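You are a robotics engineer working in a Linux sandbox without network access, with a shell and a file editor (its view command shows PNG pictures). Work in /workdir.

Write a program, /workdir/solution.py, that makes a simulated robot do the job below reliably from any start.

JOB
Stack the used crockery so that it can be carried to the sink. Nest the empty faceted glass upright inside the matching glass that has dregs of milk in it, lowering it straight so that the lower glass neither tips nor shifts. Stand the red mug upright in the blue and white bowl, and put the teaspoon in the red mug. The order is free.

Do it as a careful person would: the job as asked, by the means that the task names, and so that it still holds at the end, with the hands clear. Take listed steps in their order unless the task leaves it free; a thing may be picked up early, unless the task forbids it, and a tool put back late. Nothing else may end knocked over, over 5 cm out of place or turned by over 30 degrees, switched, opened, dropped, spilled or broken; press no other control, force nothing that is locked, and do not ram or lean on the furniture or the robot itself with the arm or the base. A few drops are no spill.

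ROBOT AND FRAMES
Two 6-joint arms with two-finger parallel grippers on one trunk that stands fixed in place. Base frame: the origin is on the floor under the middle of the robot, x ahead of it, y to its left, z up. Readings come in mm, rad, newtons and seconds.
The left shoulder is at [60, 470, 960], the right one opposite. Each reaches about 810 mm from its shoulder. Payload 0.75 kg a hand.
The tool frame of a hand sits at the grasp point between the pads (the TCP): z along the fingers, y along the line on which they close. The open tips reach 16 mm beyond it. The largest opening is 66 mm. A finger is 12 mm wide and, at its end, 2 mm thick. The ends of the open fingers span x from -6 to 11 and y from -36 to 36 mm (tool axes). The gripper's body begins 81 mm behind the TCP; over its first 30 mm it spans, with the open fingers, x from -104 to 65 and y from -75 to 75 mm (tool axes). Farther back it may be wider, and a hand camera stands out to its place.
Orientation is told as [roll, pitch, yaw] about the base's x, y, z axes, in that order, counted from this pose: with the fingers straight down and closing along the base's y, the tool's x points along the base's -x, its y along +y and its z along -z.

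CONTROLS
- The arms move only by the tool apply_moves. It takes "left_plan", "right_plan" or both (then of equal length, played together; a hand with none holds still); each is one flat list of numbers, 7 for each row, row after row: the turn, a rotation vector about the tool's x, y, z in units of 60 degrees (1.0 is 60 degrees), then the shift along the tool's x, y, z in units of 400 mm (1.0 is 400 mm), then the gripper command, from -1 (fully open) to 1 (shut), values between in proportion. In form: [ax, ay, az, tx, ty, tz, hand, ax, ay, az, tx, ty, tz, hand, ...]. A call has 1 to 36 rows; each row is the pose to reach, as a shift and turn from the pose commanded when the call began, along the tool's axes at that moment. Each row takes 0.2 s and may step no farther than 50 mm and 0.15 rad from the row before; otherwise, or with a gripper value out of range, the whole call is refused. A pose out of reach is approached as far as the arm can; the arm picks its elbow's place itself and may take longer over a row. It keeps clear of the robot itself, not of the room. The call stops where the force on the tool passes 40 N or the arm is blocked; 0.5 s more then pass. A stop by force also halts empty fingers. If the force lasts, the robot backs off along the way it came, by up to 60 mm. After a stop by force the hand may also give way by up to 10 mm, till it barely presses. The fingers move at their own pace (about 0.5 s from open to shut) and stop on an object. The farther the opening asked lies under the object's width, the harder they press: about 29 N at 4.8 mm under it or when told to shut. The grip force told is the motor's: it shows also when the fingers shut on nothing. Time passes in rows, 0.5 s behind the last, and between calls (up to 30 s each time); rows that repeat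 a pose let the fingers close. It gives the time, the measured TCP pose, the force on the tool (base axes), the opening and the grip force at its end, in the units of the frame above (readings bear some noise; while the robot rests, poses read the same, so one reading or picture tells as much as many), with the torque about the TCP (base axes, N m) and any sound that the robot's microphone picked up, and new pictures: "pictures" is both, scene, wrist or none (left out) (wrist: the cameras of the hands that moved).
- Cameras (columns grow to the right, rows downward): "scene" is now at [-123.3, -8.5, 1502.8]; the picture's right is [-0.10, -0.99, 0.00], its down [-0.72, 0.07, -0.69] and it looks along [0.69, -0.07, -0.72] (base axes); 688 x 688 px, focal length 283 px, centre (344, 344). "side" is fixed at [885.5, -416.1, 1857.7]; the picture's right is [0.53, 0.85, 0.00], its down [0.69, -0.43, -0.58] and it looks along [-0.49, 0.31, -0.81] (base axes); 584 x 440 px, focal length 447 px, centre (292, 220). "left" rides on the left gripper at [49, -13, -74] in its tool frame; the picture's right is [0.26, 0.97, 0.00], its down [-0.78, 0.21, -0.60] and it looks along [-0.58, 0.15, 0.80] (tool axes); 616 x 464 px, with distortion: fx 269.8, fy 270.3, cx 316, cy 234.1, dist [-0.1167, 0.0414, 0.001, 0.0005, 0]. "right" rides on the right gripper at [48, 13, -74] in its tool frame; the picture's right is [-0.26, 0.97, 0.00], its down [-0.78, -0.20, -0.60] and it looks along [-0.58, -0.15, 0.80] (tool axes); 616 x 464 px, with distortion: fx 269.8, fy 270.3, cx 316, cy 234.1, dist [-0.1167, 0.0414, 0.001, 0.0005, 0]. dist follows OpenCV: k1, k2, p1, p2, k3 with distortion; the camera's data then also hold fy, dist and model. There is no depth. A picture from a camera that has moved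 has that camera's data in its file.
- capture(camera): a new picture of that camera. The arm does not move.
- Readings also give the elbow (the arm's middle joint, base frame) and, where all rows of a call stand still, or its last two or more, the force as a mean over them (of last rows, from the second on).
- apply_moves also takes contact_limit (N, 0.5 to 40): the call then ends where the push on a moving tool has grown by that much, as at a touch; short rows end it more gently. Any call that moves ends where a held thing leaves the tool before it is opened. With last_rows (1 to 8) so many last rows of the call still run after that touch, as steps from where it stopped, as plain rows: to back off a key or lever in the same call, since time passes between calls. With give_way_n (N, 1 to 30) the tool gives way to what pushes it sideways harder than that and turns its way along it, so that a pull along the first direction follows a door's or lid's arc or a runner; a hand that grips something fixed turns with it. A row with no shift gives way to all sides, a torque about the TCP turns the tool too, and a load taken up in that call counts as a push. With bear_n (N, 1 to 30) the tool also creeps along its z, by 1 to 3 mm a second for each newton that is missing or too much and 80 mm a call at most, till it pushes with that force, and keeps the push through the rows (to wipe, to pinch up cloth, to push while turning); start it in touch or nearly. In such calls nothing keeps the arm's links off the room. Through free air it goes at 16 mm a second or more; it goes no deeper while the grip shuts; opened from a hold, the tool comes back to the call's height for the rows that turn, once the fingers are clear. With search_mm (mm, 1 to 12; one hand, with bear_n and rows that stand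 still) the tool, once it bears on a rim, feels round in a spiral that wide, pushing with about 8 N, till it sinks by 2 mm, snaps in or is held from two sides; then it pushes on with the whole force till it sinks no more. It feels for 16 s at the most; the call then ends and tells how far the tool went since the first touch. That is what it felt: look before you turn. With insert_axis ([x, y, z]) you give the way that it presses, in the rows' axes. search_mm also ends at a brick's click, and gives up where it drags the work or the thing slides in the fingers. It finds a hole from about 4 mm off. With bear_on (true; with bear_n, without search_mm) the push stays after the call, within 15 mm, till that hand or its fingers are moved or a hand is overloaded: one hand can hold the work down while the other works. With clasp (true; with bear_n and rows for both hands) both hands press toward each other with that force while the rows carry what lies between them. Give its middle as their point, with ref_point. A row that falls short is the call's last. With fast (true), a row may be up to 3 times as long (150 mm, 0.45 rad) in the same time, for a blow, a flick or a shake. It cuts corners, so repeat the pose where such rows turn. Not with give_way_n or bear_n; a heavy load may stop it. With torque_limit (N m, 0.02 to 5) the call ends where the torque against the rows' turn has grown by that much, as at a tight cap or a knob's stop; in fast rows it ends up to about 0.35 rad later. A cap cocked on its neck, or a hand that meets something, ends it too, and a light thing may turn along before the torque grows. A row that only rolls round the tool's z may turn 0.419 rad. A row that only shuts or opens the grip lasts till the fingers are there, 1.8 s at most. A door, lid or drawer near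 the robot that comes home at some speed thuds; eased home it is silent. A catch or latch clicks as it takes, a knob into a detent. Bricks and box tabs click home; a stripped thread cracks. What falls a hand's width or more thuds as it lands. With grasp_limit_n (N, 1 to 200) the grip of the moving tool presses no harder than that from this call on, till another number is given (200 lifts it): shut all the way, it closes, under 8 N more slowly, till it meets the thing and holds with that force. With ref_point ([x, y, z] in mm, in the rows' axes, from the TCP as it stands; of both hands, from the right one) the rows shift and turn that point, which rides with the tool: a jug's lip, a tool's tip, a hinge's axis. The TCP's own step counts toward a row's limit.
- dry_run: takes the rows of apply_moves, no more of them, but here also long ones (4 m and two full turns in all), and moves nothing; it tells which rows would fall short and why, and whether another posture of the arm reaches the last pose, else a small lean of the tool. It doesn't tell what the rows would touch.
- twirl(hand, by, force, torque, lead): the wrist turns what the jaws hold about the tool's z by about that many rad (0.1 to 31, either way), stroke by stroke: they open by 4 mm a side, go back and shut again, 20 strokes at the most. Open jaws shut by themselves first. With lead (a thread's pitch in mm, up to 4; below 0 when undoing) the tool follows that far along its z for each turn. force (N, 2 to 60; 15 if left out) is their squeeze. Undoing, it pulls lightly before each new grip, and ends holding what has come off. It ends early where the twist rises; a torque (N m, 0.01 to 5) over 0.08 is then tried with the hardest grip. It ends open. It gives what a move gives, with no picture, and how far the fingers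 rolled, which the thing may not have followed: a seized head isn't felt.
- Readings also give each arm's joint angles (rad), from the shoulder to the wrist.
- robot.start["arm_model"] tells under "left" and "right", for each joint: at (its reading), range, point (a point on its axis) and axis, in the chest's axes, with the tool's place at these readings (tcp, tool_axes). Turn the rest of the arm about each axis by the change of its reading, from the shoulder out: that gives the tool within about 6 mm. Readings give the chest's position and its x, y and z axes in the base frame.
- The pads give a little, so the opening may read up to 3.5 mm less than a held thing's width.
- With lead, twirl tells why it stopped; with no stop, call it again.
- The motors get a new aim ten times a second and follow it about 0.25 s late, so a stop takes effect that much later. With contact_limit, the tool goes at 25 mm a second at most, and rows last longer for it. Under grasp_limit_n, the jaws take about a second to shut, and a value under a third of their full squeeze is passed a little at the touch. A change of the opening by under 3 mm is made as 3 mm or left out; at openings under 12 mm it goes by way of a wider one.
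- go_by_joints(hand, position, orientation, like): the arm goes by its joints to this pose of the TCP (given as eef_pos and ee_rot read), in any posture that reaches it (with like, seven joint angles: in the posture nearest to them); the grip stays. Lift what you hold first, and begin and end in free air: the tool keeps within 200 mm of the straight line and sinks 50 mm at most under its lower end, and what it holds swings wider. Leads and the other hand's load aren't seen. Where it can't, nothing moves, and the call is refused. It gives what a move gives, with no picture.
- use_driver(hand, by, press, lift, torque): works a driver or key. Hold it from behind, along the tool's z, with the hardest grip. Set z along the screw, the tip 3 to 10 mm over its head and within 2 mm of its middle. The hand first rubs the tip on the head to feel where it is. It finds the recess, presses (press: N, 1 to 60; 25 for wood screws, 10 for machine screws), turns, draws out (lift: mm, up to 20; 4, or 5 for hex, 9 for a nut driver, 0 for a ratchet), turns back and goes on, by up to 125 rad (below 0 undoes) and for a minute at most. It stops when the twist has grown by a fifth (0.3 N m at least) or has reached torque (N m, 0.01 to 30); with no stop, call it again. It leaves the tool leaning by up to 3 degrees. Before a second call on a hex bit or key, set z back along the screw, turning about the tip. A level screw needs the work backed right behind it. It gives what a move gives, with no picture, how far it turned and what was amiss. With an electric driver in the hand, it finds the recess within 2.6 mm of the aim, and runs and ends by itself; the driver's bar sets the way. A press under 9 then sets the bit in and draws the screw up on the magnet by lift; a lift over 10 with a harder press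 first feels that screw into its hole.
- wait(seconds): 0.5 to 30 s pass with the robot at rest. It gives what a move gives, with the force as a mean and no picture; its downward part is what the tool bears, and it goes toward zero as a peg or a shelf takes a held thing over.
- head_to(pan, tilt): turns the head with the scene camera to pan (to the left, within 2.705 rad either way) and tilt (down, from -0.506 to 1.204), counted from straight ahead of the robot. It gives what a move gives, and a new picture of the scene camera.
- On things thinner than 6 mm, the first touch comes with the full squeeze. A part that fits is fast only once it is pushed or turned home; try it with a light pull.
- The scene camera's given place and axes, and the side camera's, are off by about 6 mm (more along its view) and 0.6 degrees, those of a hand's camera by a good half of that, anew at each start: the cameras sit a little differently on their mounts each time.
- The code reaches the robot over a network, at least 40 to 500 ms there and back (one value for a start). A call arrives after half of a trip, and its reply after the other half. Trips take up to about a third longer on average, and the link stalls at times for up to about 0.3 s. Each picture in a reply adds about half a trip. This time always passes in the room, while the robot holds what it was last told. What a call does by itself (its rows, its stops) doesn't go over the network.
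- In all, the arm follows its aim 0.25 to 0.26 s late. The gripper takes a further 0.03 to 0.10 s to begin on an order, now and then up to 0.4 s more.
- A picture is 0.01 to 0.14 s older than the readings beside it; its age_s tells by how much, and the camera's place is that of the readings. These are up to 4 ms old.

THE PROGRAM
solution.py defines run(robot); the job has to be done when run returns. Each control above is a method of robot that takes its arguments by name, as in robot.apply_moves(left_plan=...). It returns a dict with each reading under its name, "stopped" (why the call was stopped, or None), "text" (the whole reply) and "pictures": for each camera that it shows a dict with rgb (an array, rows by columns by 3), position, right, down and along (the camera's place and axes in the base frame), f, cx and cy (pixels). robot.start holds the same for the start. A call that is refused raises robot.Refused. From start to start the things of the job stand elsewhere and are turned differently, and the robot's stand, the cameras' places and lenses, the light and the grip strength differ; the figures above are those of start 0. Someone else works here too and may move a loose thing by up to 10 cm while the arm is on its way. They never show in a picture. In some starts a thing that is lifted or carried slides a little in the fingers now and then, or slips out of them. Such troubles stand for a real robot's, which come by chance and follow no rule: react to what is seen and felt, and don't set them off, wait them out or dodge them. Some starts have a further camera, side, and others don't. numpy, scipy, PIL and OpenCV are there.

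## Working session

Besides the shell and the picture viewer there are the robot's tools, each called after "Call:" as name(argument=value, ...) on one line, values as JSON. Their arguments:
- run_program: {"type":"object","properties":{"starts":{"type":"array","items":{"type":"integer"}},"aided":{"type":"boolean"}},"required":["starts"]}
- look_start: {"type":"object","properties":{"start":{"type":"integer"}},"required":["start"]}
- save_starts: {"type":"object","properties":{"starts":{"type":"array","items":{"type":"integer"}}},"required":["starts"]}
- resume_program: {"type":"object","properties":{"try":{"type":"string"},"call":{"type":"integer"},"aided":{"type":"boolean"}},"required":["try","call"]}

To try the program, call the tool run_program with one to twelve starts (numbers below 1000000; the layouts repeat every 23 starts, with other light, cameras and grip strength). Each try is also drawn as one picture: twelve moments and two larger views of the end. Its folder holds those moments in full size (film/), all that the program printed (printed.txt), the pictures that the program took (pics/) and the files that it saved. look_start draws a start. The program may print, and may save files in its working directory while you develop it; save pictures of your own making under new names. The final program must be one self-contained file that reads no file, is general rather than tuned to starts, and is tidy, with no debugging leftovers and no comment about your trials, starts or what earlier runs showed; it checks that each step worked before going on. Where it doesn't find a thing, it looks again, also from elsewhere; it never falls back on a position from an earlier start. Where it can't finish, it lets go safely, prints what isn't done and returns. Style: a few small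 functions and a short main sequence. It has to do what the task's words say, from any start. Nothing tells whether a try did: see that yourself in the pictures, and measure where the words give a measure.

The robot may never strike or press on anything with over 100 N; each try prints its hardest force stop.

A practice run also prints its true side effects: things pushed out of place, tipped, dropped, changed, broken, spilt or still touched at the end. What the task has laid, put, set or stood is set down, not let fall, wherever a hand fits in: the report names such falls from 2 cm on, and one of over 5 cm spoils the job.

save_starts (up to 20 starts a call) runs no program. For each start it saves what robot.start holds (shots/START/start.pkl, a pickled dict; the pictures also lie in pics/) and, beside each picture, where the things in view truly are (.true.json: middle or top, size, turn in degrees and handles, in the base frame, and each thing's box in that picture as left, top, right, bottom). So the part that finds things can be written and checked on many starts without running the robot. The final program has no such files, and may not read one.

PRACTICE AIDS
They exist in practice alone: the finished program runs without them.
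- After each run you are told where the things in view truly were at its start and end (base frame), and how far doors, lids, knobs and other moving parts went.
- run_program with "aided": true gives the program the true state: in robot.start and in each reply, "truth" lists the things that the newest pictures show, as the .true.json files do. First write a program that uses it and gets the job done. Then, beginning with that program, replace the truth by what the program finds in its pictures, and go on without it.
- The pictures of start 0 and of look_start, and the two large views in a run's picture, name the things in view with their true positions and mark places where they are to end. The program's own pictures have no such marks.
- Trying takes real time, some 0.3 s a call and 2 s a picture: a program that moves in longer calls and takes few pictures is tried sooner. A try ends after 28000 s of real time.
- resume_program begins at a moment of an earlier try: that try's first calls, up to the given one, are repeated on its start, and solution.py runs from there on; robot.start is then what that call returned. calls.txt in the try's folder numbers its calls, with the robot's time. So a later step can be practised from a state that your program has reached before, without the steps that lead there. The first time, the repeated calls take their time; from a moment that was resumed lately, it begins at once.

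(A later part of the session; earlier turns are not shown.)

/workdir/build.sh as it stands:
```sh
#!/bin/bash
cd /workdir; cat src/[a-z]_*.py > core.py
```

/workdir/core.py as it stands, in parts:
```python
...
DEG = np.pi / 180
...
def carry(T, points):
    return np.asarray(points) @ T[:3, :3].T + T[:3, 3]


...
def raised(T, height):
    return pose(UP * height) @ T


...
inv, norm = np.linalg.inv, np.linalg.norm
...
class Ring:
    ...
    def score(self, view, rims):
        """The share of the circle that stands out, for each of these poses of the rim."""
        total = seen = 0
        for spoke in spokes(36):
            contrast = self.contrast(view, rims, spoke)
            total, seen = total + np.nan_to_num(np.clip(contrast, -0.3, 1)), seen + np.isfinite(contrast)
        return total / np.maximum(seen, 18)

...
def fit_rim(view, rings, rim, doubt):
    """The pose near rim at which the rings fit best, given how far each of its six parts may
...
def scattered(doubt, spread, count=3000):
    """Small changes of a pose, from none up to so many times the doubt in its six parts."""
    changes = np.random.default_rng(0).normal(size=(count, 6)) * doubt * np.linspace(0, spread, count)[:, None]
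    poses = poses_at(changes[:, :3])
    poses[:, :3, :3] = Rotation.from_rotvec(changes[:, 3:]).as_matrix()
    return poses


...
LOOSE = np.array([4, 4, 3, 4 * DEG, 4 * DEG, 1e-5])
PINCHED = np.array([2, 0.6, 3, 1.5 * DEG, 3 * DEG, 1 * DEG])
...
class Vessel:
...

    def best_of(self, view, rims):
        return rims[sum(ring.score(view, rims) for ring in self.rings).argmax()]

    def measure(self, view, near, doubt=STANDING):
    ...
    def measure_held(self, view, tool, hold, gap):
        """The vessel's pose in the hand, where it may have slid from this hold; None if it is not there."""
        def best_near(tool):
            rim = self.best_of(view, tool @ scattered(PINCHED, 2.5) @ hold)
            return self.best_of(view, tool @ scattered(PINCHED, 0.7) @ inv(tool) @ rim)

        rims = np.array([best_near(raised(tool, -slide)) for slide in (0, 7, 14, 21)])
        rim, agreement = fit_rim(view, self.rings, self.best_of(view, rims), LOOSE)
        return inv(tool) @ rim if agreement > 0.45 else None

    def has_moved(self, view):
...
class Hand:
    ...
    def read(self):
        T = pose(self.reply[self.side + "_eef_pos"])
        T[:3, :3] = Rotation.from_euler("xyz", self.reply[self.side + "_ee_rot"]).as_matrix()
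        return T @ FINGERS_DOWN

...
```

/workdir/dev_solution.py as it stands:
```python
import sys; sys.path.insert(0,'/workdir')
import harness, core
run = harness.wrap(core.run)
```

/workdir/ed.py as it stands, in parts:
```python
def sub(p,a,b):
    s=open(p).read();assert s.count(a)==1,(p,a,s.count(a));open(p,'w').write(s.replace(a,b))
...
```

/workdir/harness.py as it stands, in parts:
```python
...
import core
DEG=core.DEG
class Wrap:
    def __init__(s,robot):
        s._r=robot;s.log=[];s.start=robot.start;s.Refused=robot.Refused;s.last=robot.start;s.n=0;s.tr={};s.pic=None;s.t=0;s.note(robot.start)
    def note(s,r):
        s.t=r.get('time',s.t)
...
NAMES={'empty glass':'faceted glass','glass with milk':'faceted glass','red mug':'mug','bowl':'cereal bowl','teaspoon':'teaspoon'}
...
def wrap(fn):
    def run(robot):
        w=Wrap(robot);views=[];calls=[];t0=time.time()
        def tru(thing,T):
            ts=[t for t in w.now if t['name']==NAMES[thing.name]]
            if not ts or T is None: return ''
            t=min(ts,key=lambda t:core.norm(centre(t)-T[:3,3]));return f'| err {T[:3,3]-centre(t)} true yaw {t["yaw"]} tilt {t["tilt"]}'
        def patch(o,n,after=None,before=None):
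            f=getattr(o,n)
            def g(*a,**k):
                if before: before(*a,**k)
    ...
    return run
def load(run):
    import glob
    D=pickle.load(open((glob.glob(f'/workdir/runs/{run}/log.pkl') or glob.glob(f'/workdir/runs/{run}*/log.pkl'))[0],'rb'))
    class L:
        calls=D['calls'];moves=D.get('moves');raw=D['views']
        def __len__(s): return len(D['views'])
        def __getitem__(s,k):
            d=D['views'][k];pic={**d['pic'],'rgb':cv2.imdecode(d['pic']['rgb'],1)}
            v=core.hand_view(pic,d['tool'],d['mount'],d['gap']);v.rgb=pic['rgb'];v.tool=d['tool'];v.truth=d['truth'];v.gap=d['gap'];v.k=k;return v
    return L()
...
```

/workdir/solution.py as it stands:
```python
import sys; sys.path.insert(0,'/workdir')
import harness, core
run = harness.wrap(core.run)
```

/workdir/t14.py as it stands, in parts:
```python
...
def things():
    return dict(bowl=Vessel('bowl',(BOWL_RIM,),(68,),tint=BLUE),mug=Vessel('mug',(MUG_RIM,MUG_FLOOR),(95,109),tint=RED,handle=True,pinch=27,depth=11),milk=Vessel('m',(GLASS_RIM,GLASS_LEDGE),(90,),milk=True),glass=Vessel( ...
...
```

```bash
cd /workdir && cat src/f_plan.py src/g_job.py; cat t51.py; cat ed.py; cat lv.py
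```

```text
# ---------------------------------------------------------------- planning

HAND_BALLS = np.array([(3.5, side * y, z, radius) for side in (1, -1) for y, z, radius in
                       ((20, -10, 10), (25, -30, 17), (29, -50, 24), (55, -85, 28))]
                      + [(0, 0, -85, 28), (49, 0, -80, 22), (-50, 0, -110, 35), (-85, 0, -112, 33),
                         (0, 0, -150, 45), (0, 0, -200, 45)])
TOO_TIGHT = 10.0  # The cost of a pose that is taken only where there is no other way.


def offsets(points, things):
    """How far each point lies beside and above each of the upright posts that enclose the things."""
    apart = points[..., None, :] - np.concatenate([carry(thing.pose, thing.posts[:, :3]) for thing in things])
    radii = np.concatenate([thing.posts[:, 3] for thing in things])
    return np.hypot(apart[..., 0], apart[..., 1]) - radii, apart[..., 2]


def clearance(points, things):
    """How far each point is from the nearest of the things."""
    return np.hypot(*np.maximum(offsets(points, things), 0)).min(-1)


def headroom(balls, T, things, margin, spare=0):
    """How far balls that ride on a pose have to rise to pass over the counter, and with so much to
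    spare over all things within a margin."""
    points, radii = carry(T, balls[:, :3]), balls[:, 3:]
    aside, above = offsets(points, things)
    return (radii - np.where(aside < radii + margin, above - spare, points[:, 2:] - COUNTER)).max()


def as_balls(points):
    return np.c_[points, np.zeros(len(points))]


def hover_height(thing, goal, others):
    """From how far over a goal a thing has to come down straight."""
    return 14 + headroom(as_balls(thing.outline()), goal, others, 10)


def pose_costs(hand, poses, others, rise=0):
    """How awkward it is for the hand to come down by this rise to each pose; infinite if it cannot."""
    room = np.min([hand.room(poses), hand.room(raised(poses, max(rise, 28))),
                   hand.room(hand.within_reach(raised(poses, 110))) + 0.1], 0)
    balls = HAND_BALLS[:, :3] @ poses[:, :3, :3].swapaxes(1, 2) + poses[:, None, :3, 3]
    gap = (np.minimum(clearance(balls, others), balls[..., 2] - COUNTER + 5) - HAND_BALLS[:, 3]).min(1)
    cost = np.interp(room, (-0.12, 0.1, 0.3), (5, 0.8, 0)) + np.maximum(20 - gap, 0) / 10
    return np.where((room < -0.12) | (gap < 0), np.inf, cost + TOO_TIGHT * ((room < 0.03) | (gap < 4)))


def best_goal(hand, goals, others):
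    """The pose among these to which the hand brings its load most easily."""
    tools = goals @ inv(hand.hold)
    costs = pose_costs(hand, tools, others, hover_height(hand.load, goals[0], others))
    if costs.min() == np.inf:
        raise Trouble(f"the {hand.side} hand cannot bring the {hand.load.name} where it is to go")
    return goals[np.argmin(costs + 0.2 * abs(hand.survey.joints(tools) - hand.joints).max(1))]


def plan(kitchen, thing, target):
    """The hand and grasp for a thing, and if it has to be taken anew on its way, the stopovers for that."""
    others, seats = kitchen.others(thing), thing.seats(target)
    ways = [(hand, grasp, cost) for hand in kitchen.hands for cost, grasp in thing.grasps(hand.side)]

    def costs(poses, rise=0):
        return np.array([cost / 2 + pose_costs(hand, poses @ grasp, others, rise) for hand, grasp, cost in ways])

    take, leave = costs(thing.pose[None]), costs(seats, hover_height(thing, seats[0], others)).min(1, keepdims=True)
    if (direct := take + leave).min() >= TOO_TIGHT and len(places := kitchen.free_places(thing)):
        stop = costs(places)
        relayed = take + stop + (stop + leave).min(0) + norm((places - thing.pose)[:, :3, 3], axis=1) / 200
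        if relayed.min() < direct.min():
            best = relayed.min(1).argmin()
            return *ways[best][:2], places[relayed[best] < relayed.min() + 0.5]
    if direct.min() == np.inf:
        raise Trouble(f"no hand can take the {thing.name} where it stands")
    return *ways[direct.argmin()][:2], None


# ---------------------------------------------------------------- the job

class Kitchen:
    """The hands, and what is known of the counter and the things on it."""

    def __init__(self, robot, things):
        self.robot, self.things = robot, things
        self.edge = find_edge(View(robot.head_to(pan=0.0, tilt=0.8)["pictures"]["scene"]))
        self.hands = [Hand(robot, side, self.edge) for side in ("left", "right")]

    def others(self, thing):
        return [other for other in self.things if other is not thing and other.pose is not None]

    def hand_near(self, point, liked=None):
        """The hand to look at a point with; the other one gets out of its way."""
        nearest = min(self.hands, key=lambda hand: norm(point - shoulder(hand.side)))
        hand = liked if liked and norm(point - shoulder(liked.side)) < 700 else nearest
        self.make_way_for(hand)
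        return hand

    def make_way_for(self, hand):
        for other in self.hands:
            if other is not hand:
                other.park()

    def overview(self):
        """The head camera's view, with the empty hands out of its way."""
        self.make_way_for(next((hand for hand in self.hands if hand.load), None))
        return View(self.robot.capture(camera="scene")["pictures"]["scene"])

    def spot(self, view, thing):
        """Poses along the counter at which this view may show a thing, the likeliest first."""
        for other in self.others(thing) if isinstance(thing, Spoon) else ():
            view.hide(carry(other.pose, other.outline() * 1.2))
        middle = np.array([self.edge + thing.strip / 2, 0, COUNTER + thing.height])
        return thing.candidates(view, middle, (thing.strip / 2, 600))[:3]

    def get_bearings(self):
        """Spot all things roughly, and have each hand learn its true geometry."""
        view = self.overview()
        for thing in self.things:
            thing.pose = next(iter(self.spot(view, thing)), None)
        return all(hand.calibrate() for hand in self.hands)

    def guesses(self, thing):
        """Points round which to look for a thing: its last place, then ever less likely ones."""
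        if thing.pose is not None:
            yield thing.pose[:3, 3]
        yield from (T[:3, 3] for T in self.spot(self.overview(), thing))
        for ahead, y in itertools.product(range(70, thing.strip - 80, 140), range(-500, 501, 200)):
            yield np.array([self.edge + ahead, y, COUNTER + thing.height])

    def free_places(self, thing):
        """Poses in which a thing could stand on the counter, well clear of the others."""
        points = level_grid((self.edge + 130, 0), (80, 400), COUNTER + thing.height, 40)
        places = (poses_at(points.reshape(-1, 1, 3)) @ turns(30)).reshape(-1, 4, 4)
        outlines = np.array([carry(T, thing.outline()) for T in places])
        on_strip = (abs(outlines[..., 0] - self.edge - 130) < 105).all(1)
        return places[on_strip & (clearance(outlines, self.others(thing)).min(1) > 30)]


def refind(view, thing, doubt=STANDING):
    """Whether the view shows a thing close to where it was, and if so, take its exact pose."""
    if (found := thing.measure(view, thing.pose, doubt)) is not None:
        thing.pose = found
    return found is not None


def locate(kitchen, thing, liked):
    """Find a thing with an empty hand's camera and measure it from close by; gives that hand and its view."""
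    for guess in kitchen.guesses(thing):
        hand = kitchen.hand_near(guess, liked)
        hand.swing(hand.lookout(guess, 200))
        wide = hand.look()
        for near in thing.candidates(wide, guess, 130)[:3]:
            near = thing.measure(wide, near)
            if near is None or near[0, 3] > kitchen.edge + thing.strip or not thing.looks_right(wide, near):
                continue
            hand.swing(hand.lookout(near[:3, 3], 130, 1.2 if hand.side == "right" else -1.2))
            close = hand.look()
            if (found := thing.measure(close, near)) is not None:
                thing.pose = thing.turned([wide, close], found)
                return hand, close
    raise Trouble(f"the {thing.name} is nowhere to be seen")


def pick_up(hand, thing, grasp):
    """Come down on a thing while watching it, take it, and see that it comes along."""
    for move, height in ((hand.swing, 95), (hand.slide, 50)):
        move(hand.within_reach(raised(thing.pose @ grasp, height)))
        if not refind(hand.look(), thing, CLOSE_BY):
            raise Trouble(f"the {thing.name} is no longer where it was")
    hand.grip(AJAR)
    hand.settle(raised(thing.pose @ grasp, 28))
    if (short := hand.lower(raised(thing.pose @ grasp, -thing.sink)) - thing.sink) > 8:
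        raise Trouble(f"the fingers do not get round the {thing.name}")
    hand.grip(0)
    hand.load, hand.hold = thing, inv(raised(grasp, short))
    hand.slide(raised(hand.tool, 15), 3)
    hand.look()


def carry_to(kitchen, hand, goal):
    """Carry the load to over a goal: low over the counter till something stands near its way, and
    from there so high that it passes even if it slides down in the fingers."""
    balls = np.r_[HAND_BALLS, as_balls(carry(hand.hold, hand.load.outline()))]
    path, floor, others = [hand.tool], hand.lowest(hand.tool), kitchen.others(hand.load)
    for T in hand.route(goal @ inv(hand.hold)):
        margin = min(12 + 0.3 * norm(((T - path[0]) @ hand.hold)[:2, 3]), 50)
        needed = 22 + hand.lowest(T) + headroom(balls, T, others, margin, spare=20)
        while floor < needed - 2:
            floor = min(floor + 25, needed)
            path.append(hand.at_height(path[-1], floor))
        path.append(hand.at_height(T, floor))
    hand.follow(path[1:])


def hover(kitchen, hand, goals):
    """Bring the load over the easiest of these goals, anew if it slides in the fingers on the way;
    gives that goal and the view from there."""
    for _ in range(3):
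        hold, goal = hand.hold, best_goal(hand, goals, kitchen.others(hand.load))
        carry_to(kitchen, hand, goal)
        view = hand.look()
        if norm(turn_of(hand.hold @ inv(hold))) < 3 * DEG:
            return goal, view
    raise Trouble(f"the {hand.load.name} keeps sliding in the fingers")


def set_down(kitchen, hand, goal, leeway):
    """Lower the load straight till it is borne, let go if that is at about the goal, and withdraw."""
    thing, target = hand.load, goal @ inv(hand.hold)
    hand.settle(hand.within_reach(raised(target, hover_height(thing, goal, kitchen.others(thing)))))
    if not leeway[0] < hand.lower(raised(target, -thing.depth)) - thing.depth < leeway[1]:
        raise Trouble(f"the {thing.name} does not come to rest where it should")
    thing.pose = goal
    withdraw(hand)


def withdraw(hand):
    hand.let_go()
    hand.slide(raised(hand.tool, 25), 5)
    hand.slide(hand.lifted(hand.tool, CLEAR_OF_ALL))
    hand.grip(WIDE_OPEN)


def put(kitchen, thing, target):
    """Put a thing into its target, or at least nearer to it; tells whether it is in."""
    recover(kitchen)
    saw_target, view = locate(kitchen, target, None)
    if thing.is_in(view, target):
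        return True
    saw_thing, _ = locate(kitchen, thing, saw_target)
    hand, grasp, stopovers = plan(kitchen, thing, target)
    if hand is not saw_target and stopovers is None:
        _, view = locate(kitchen, target, hand)
    if hand is not saw_thing:
        locate(kitchen, thing, hand)
    kitchen.make_way_for(hand)
    pick_up(hand, thing, grasp)
    if stopovers is not None:
        set_down(kitchen, hand, hover(kitchen, hand, stopovers)[0], thing.leeway)
        return False
    refind(view, target)  # The hand has since learnt better from where it took that view.
    seat, view = hover(kitchen, hand, thing.seats(target))
    if target.has_moved(view):
        raise Trouble(f"the {target.name} is no longer where it was")
    set_down(kitchen, hand, seat, thing.leeway)
    hand.swing(hand.lookout(target.pose[:3, 3], 160))
    refind(view := hand.look(), target)
    return thing.is_in(view, target)


def recover(kitchen):
    """After trouble, put back what is still held and bring the hands clear."""
    for hand in kitchen.hands:
        if thing := hand.load:
            carry_to(kitchen, hand, thing.pose)
            set_down(kitchen, hand, thing.pose, (-20, 35))
        if hand.opening < WIDE_OPEN or hand.lowest(hand.tool) < CLEAR_OF_ALL - 10:
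            withdraw(hand)
    return True


def persist(tries, step, *arguments):
    """Repeat a step till it tells that it worked; tells whether it did."""
    for _ in range(tries):
        try:
            if step(*arguments):
                return True
        except Trouble as trouble:
            print(f"Trouble: {trouble}.")
    return False


def run(robot):
    glass = Vessel("empty glass", (GLASS_RIM, GLASS_LEDGE, GLASS_FLOOR), (90, 117), pinch=21, depth=-3)
    milk_glass = Vessel("glass with milk", (GLASS_RIM, GLASS_LEDGE), (90,), milk=True)
    mug = Vessel("red mug", (MUG_RIM, MUG_FLOOR), (95, 109), tint=RED, handle=True, pinch=27, depth=11)
    bowl = Vessel("bowl", (BOWL_RIM,), (68,), tint=BLUE)
    spoon = Spoon()
    kitchen = Kitchen(robot, [bowl, mug, milk_glass, glass, spoon])
    persist(2, kitchen.get_bearings)
    for thing, target in ((glass, milk_glass), (mug, bowl), (spoon, mug)):
        if not persist(7, put, kitchen, thing, target):
            print(f"Not done: the {thing.name} is not in the {target.name}.")
    persist(3, recover, kitchen)
    kitchen.make_way_for(None)
import os;os.environ['OMP_NUM_THREADS']='1';os.environ['OPENBLAS_NUM_THREADS']='1'
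import sys,glob
from harness import *
import core
from core import *
from t14 import things
from multiprocessing import Pool
K=things();H={'empty glass':K['glass'],'red mug':K['mug']}
last={};f=core.fit_rim
def g(*a):
    r=f(*a);last['a']=r[1];return r
core.fit_rim=g
def job(run):
    L=load(run);o=[]
    for c in L.calls:
        if c[0]!='held' or c[1] not in H: continue
        v=L[c[2]];th=H[c[1]];t0=time.time()
        h=th.measure_held(v,v.tool,inv(v.tool)@c[3],v.gap);T=None if h is None else v.tool@h
        tr=[t for t in v.truth if t['name']==NAMES[c[1]] and 'centre' in t]
        if T is None or not tr: o.append(f'{run} {c[2]} {c[1]} NONE {T is None}');continue
        mid=carry(T,(19*th.handle,0,-th.height/2));t=min(tr,key=lambda t:norm(mid-t['centre']))
        d=difference(T,c[4])*(1,1,1,57,57,57) if c[4] is not None else np.ones(6)*99
        tilt=np.arccos(T[2,2])/DEG
        if abs(d).max()>2 or abs(tilt-t['tilt'])>2.5 or last['a']<.65: o.append(f"{run} {c[2]} {c[1]} a={last['a']:.2f} rim={th.ring.score(v,T):.2f} tilt {tilt:.1f} old {np.arccos(c[4][2,2])/DEG:.1f} true {t['tilt']} err {mid-t['centre']} d {d} {time.time()-t0:.1f}s")
        else: o.append('')
    return o
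with Pool(2) as p: R=sum(p.map(job,[r.split('/')[1] for a in sys.argv[1:] for r in sorted(glob.glob(f'runs/{a}_*/log.pkl'))],1),[])
print(len(R));print('\n'.join(r for r in R if r))
def sub(p,a,b):
    s=open(p).read();assert s.count(a)==1,(p,a,s.count(a));open(p,'w').write(s.replace(a,b))
A,B,C,D,E,F,G=['/workdir/src/'+n+'.py' for n in('a_geom','b_view','c_find','d_things','e_hand','f_plan','g_job')]
import sys
from harness import *
from core import *
V=load(sys.argv[1]);idx=[int(a) for a in sys.argv[2:]] or range(len(V))
R={'empty glass':40.2,'glass with milk':40.2,'red mug':37.3,'bowl':73}
ims=[]
for k in idx:
    v=V[k];im=np.clip(v.rgb*1.3,0,255).astype(np.uint8)
    for n,name,j,near,r in V.calls:
        if j==k:
            P=spokes(30)*R[name] if name in R else spoon_edges()[0].reshape(-1,3)[::2]
            for u in v.pixels(carry(near if r is None else r,P)): cv2.circle(im,tuple(np.clip(u,-99,999).astype(int)),2,(255,0,255) if r is None else (0,255,0),-1)
    ims.append(label(im,k))
n=len(idx)
sheet(ims,n=3 if n<10 else 4 if n<17 else 6,size=(616,464) if n<10 else (462,348) if n<17 else (308,232))
```

```bash
cd /workdir && cat > t52.py <<'EOF'
import os;os.environ['OMP_NUM_THREADS']='1';os.environ['OPENBLAS_NUM_THREADS']='1'
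import sys,glob
from harness import *
import core
from core import *
from t14 import things
from multiprocessing import Pool
np.set_printoptions(precision=2)
K=things();H={'empty glass':K['glass'],'red mug':K['mug']}
def job(run):
    L=load(run);o=[]
    for c in L.calls:
        if c[0]!='held' or c[1] not in H: continue
        v=L[c[2]];th=H[c[1]];hold=inv(v.tool)@c[3]
        def best_near(tool):
            rim = th.best_of(v, tool @ scattered(PINCHED, 2.5) @ hold)
            return th.best_of(v, tool @ scattered(PINCHED, 0.7) @ inv(tool) @ rim)
        rims=np.array([best_near(raised(v.tool,-s)) for s in (0,7,14,21)])
        sc=sum(r.score(v,rims) for r in th.rings)
        rim,a=fit_rim(v,th.rings,rims[sc.argmax()],LOOSE)
        tr=[t for t in v.truth if t['name']==NAMES[c[1]] and 'centre' in t]
        if not tr: continue
        mid=carry(rim,(19*th.handle,0,-th.height/2));t=min(tr,key=lambda t:norm(mid-t['centre']))
        o.append((run,c[2],c[1],sc,a,np.array([r.score(v,rim) for r in th.rings]),np.arccos(rims[:,2,2])/DEG,t['tilt'],mid-t['centre']))
    return o
with Pool(2) as p: R=sum(p.map(job,[r.split('/')[1] for a in sys.argv[1:] for r in sorted(glob.glob(f'runs/{a}_*/log.pkl'))],1),[])
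for n in H:
    r=[x for x in R if x[2]==n]
    print(n,len(r),'rim score pct',np.percentile([x[5][0] for x in r],[0,5,20,50]))
    for x in r:
        if x[3].argmax()>0 or x[5][0]<.5: print(*x[:2],*[np.round(y,2) for y in x[3:]])
EOF
python t52.py 013 015
```

```text
empty glass 45 rim score pct [0.09 0.5  0.58 0.71]
013_start0 13 [2.06 2.23 1.78 1.46] 0.86 [0.88 0.59 0.73] [1.73 2.76 4.51 3.34] 3 [ 3.25 -0.38  0.73]
013_start0 14 [2.14 2.15 1.73 1.6 ] 0.84 [0.85 0.58 0.57] [0.74 0.18 0.93 2.3 ] 1 [ 2.25 -0.1  -0.06]
013_start13 12 [1.9  2.   1.81 1.14] 0.75 [0.73 0.44 0.64] [0.29 0.7  0.66 2.3 ] 0 [-2.22 -0.18  0.22]
013_start15 12 [2.26 2.22 1.69 2.43] 0.93 [0.7  0.68 0.9 ] [1.15 1.44 3.93 1.83] 2 [-3.24 -0.37 -0.89]
013_start3 14 [1.62 1.85 1.87 1.8 ] 0.79 [0.76 0.52 0.44] [3.21 3.01 2.22 2.42] 4 [-1.53 -0.09  0.69]
013_start7 26 [1.55 1.58 1.13 0.87] 0.75 [0.61 0.57 0.19] [1.73 1.5  3.16 1.02] 2 [-5.91  2.17  1.23]
013_start8 13 [1.49 1.64 1.06 1.55] 0.75 [0.58 0.49 0.61] [1.6  1.5  4.12 1.32] 1 [-5.05  0.53 -0.89]
013_start8 14 [1.61 1.52 1.61 1.03] 0.67 [0.73 0.23 0.58] [0.88 0.76 0.82 7.02] 1 [-5.79  1.05  2.01]
015_start48 18 [1.52 1.42 1.25 0.91] 0.7 [0.32 0.46 0.51] [1.76 2.32 1.96 4.09] 1 [-6.12  0.28  0.58]
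015_start55 12 [1.84 1.92 1.62 0.94] 0.78 [0.79 0.58 0.55] [1.49 1.29 1.63 5.46] 1 [ 0.98  2.14 -0.38]
015_start63 19 [2.08 2.09 2.14 1.33] 0.71 [0.62 0.2  0.85] [0.17 0.88 1.01 4.26] 1 [-2.42  1.13 -2.21]
015_start65 12 [2.06 2.09 1.64 1.24] 0.84 [1.   0.53 0.59] [1.17 0.86 1.47 3.19] 1 [7.32 2.27 0.95]
015_start65 13 [0.73 0.89 1.14 0.99] 0.74 [0.52 0.47 0.53] [4.97 4.86 7.59 8.25] 9 [4.55 1.75 4.37]
015_start65 14 [0.88 0.66 1.12 1.  ] 0.61 [0.09 0.69 0.3 ] [0.86 4.42 6.42 6.12] 8 [ 6.06  1.5  -4.55]
015_start65 22 [2.04 2.05 1.98 1.22] 0.84 [0.73 0.55 0.59] [0.87 0.84 0.62 1.9 ] 1 [4.45 0.52 0.62]
015_start67 12 [1.47 1.49 0.95 0.88] 0.73 [0.5  0.63 0.48] [1.47 1.96 2.95 5.66] 1 [-0.64 -0.02  0.4 ]
red mug 45 rim score pct [0.94 0.97 0.99 1.  ]
013_start0 30 [1.   1.   1.19 0.7 ] 0.93 [0.94 0.2 ] [ 0.77  0.88 17.54 16.85] 9 [-0.33  1.63  1.54]
013_start1 127 [1.85 1.89 1.66 1.12] 0.96 [0.99 0.76] [3.08 2.53 1.16 8.22] 2 [ 0.97 -0.57  0.9 ]
013_start1 135 [1.88 1.9  1.83 1.26] 0.96 [0.95 0.73] [0.76 0.35 1.65 9.89] 1 [ 0.27 -0.93  0.02]
013_start15 37 [1.24 1.27 1.24 0.98] 1.0 [ 1.   -0.05] [ 9.47  6.29  5.72 19.83] 7 [ 3.1   1.65 -0.5 ]
013_start7 37 [1.43 1.45 1.21 0.88] 1.0 [1.   0.38] [ 5.35  5.88  3.05 13.61] 5 [-4.37  0.46 -0.82]
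013_start8 22 [1.37 1.58 1.4  1.17] 1.0 [1.   0.67] [1.91 1.62 1.52 3.46] 1 [-2.22 -0.17  0.35]
015_start48 28 [1.56 1.57 1.27 1.53] 1.0 [1.   0.56] [1.91 0.63 7.8  0.53] 2 [5.59 0.49 2.4 ]
015_start48 29 [1.51 1.51 1.54 1.33] 0.99 [1.  0.5] [2.23 0.94 1.15 3.33] 1 [ 4.32 -1.1   2.21]
015_start51 21 [1.53 1.63 1.14 1.04] 0.98 [1.   0.61] [1.84 3.02 0.51 0.93] 3 [-0.93 -0.29  1.25]
015_start52 21 [1.92 1.93 1.79 1.09] 1.0 [1.   0.87] [1.21 2.26 2.48 4.37] 1 [-4.68  0.13 -1.15]
015_start55 21 [1.79 1.84 1.58 1.38] 0.98 [1.   0.77] [ 2.27  2.92  2.7  12.14] 3 [ 9.71 -1.12  0.21]
015_start60 22 [1.79 1.78 1.78 1.8 ] 1.0 [0.99 0.8 ] [0.76 0.07 1.14 1.23] 1 [8.17 1.38 0.92]
015_start64 27 [1.82 1.85 1.21 1.17] 1.0 [1.   0.83] [1.7  1.59 1.69 1.5 ] 2 [-0.57 -0.47  0.93]
015_start64 28 [1.87 1.88 1.88 1.88] 1.0 [1.   0.86] [1.01 0.45 0.87 1.42] 1 [-2.53 -0.76  3.16]
```

```bash
cd /workdir && python - <<'EOF'
from ed import *
sub(D,"""        rims = np.array([best_near(raised(tool, -slide)) for slide in (0, 7, 14, 21)])
        rim, agreement = fit_rim(view, self.rings, self.best_of(view, rims), LOOSE)
        return inv(tool) @ rim if agreement > 0.45 else None
""","""        slides = np.array([0, 7, 14, 21])
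        rims = np.array([best_near(raised(tool, -slide)) for slide in slides])
        rim, agreement = fit_rim(view, self.rings, self.best_of(view, rims, 0.02 * slides), LOOSE)
        return inv(tool) @ rim if agreement > 0.45 and self.ring.score(view, rim) > 0.2 else None
""")
sub(D,"""    def best_of(self, view, rims):
        return rims[sum(ring.score(view, rims) for ring in self.rings).argmax()]
""","""    def best_of(self, view, rims, handicaps=0):
        return rims[np.argmax(sum(ring.score(view, rims) for ring in self.rings) - handicaps)]
""")
s=open('harness.py').read()
s=s.replace("DEG=core.DEG\n","DEG=core.DEG\nimport builtins\nLOG=[None]\ndef print(*a,**k): builtins.print(*a,file=LOG[0],flush=True)\n",1)
s=s.replace("        w=Wrap(robot);views","        LOG[0]=open('log.txt','w');core.print=lambda *a:(print(*a),builtins.print(f'c{w.n}',*a))\n        w=Wrap(robot);views",1)
s=s.replace("def load(run):","__all__=[n for n in dir() if n!='print' and n[0]!='_']+['load','sheet','label','ortho']\ndef load(run):",1)
open('harness.py','w').write(s)
EOF
./build.sh && python t51.py 013 015; cmp solution.py dev_solution.py; ls runs | tail -3; ls runs/015_start65
```

```text
90
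013_start0 13 empty glass a=0.86 rim=0.88 tilt 3.2 old 3.0 true 3 err [ 3.3 -0.4  0.7] d [-0.3 -0.2  0.4  0.3 -0.1 -2.4] 0.7s
013_start0 29 red mug a=1.00 rim=1.00 tilt 6.2 old 6.1 true 3 err [-2.   3.2  0.2] d [ 0.2  0.1 -0.  -0.2  0.2  0. ] 0.4s
013_start0 30 red mug a=1.00 rim=1.00 tilt 0.9 old 0.8 true 9 err [-3.   4.2  0.6] d [-0.  -0.  -0.  -0.  -0.1  0. ] 0.4s
013_start8 13 empty glass a=0.75 rim=0.58 tilt 0.5 old 0.7 true 1 err [-5.   0.5 -0.9] d [-0.4 -0.1  0.3  0.2 -0.3 -2.3] 0.7s
015_start52 13 empty glass a=0.64 rim=0.73 tilt 0.4 old 0.3 true 2 err [-2.8  2.7  1.8] d [-0.3  0.2  0.4  0.  -0.2 -0.5] 0.7s
015_start65 13 empty glass a=0.74 rim=0.52 tilt 8.4 old 4.0 true 9 err [4.5 1.7 4.4] d [ -1.3  -0.4 -24.5   5.    4.6   2.6] 0.7s
015_start65 14 empty glass NONE True
015_start64
015_start65
015_start67
calls.txt
film
film.png
log.pkl
pics
printed.txt
solution.py
```

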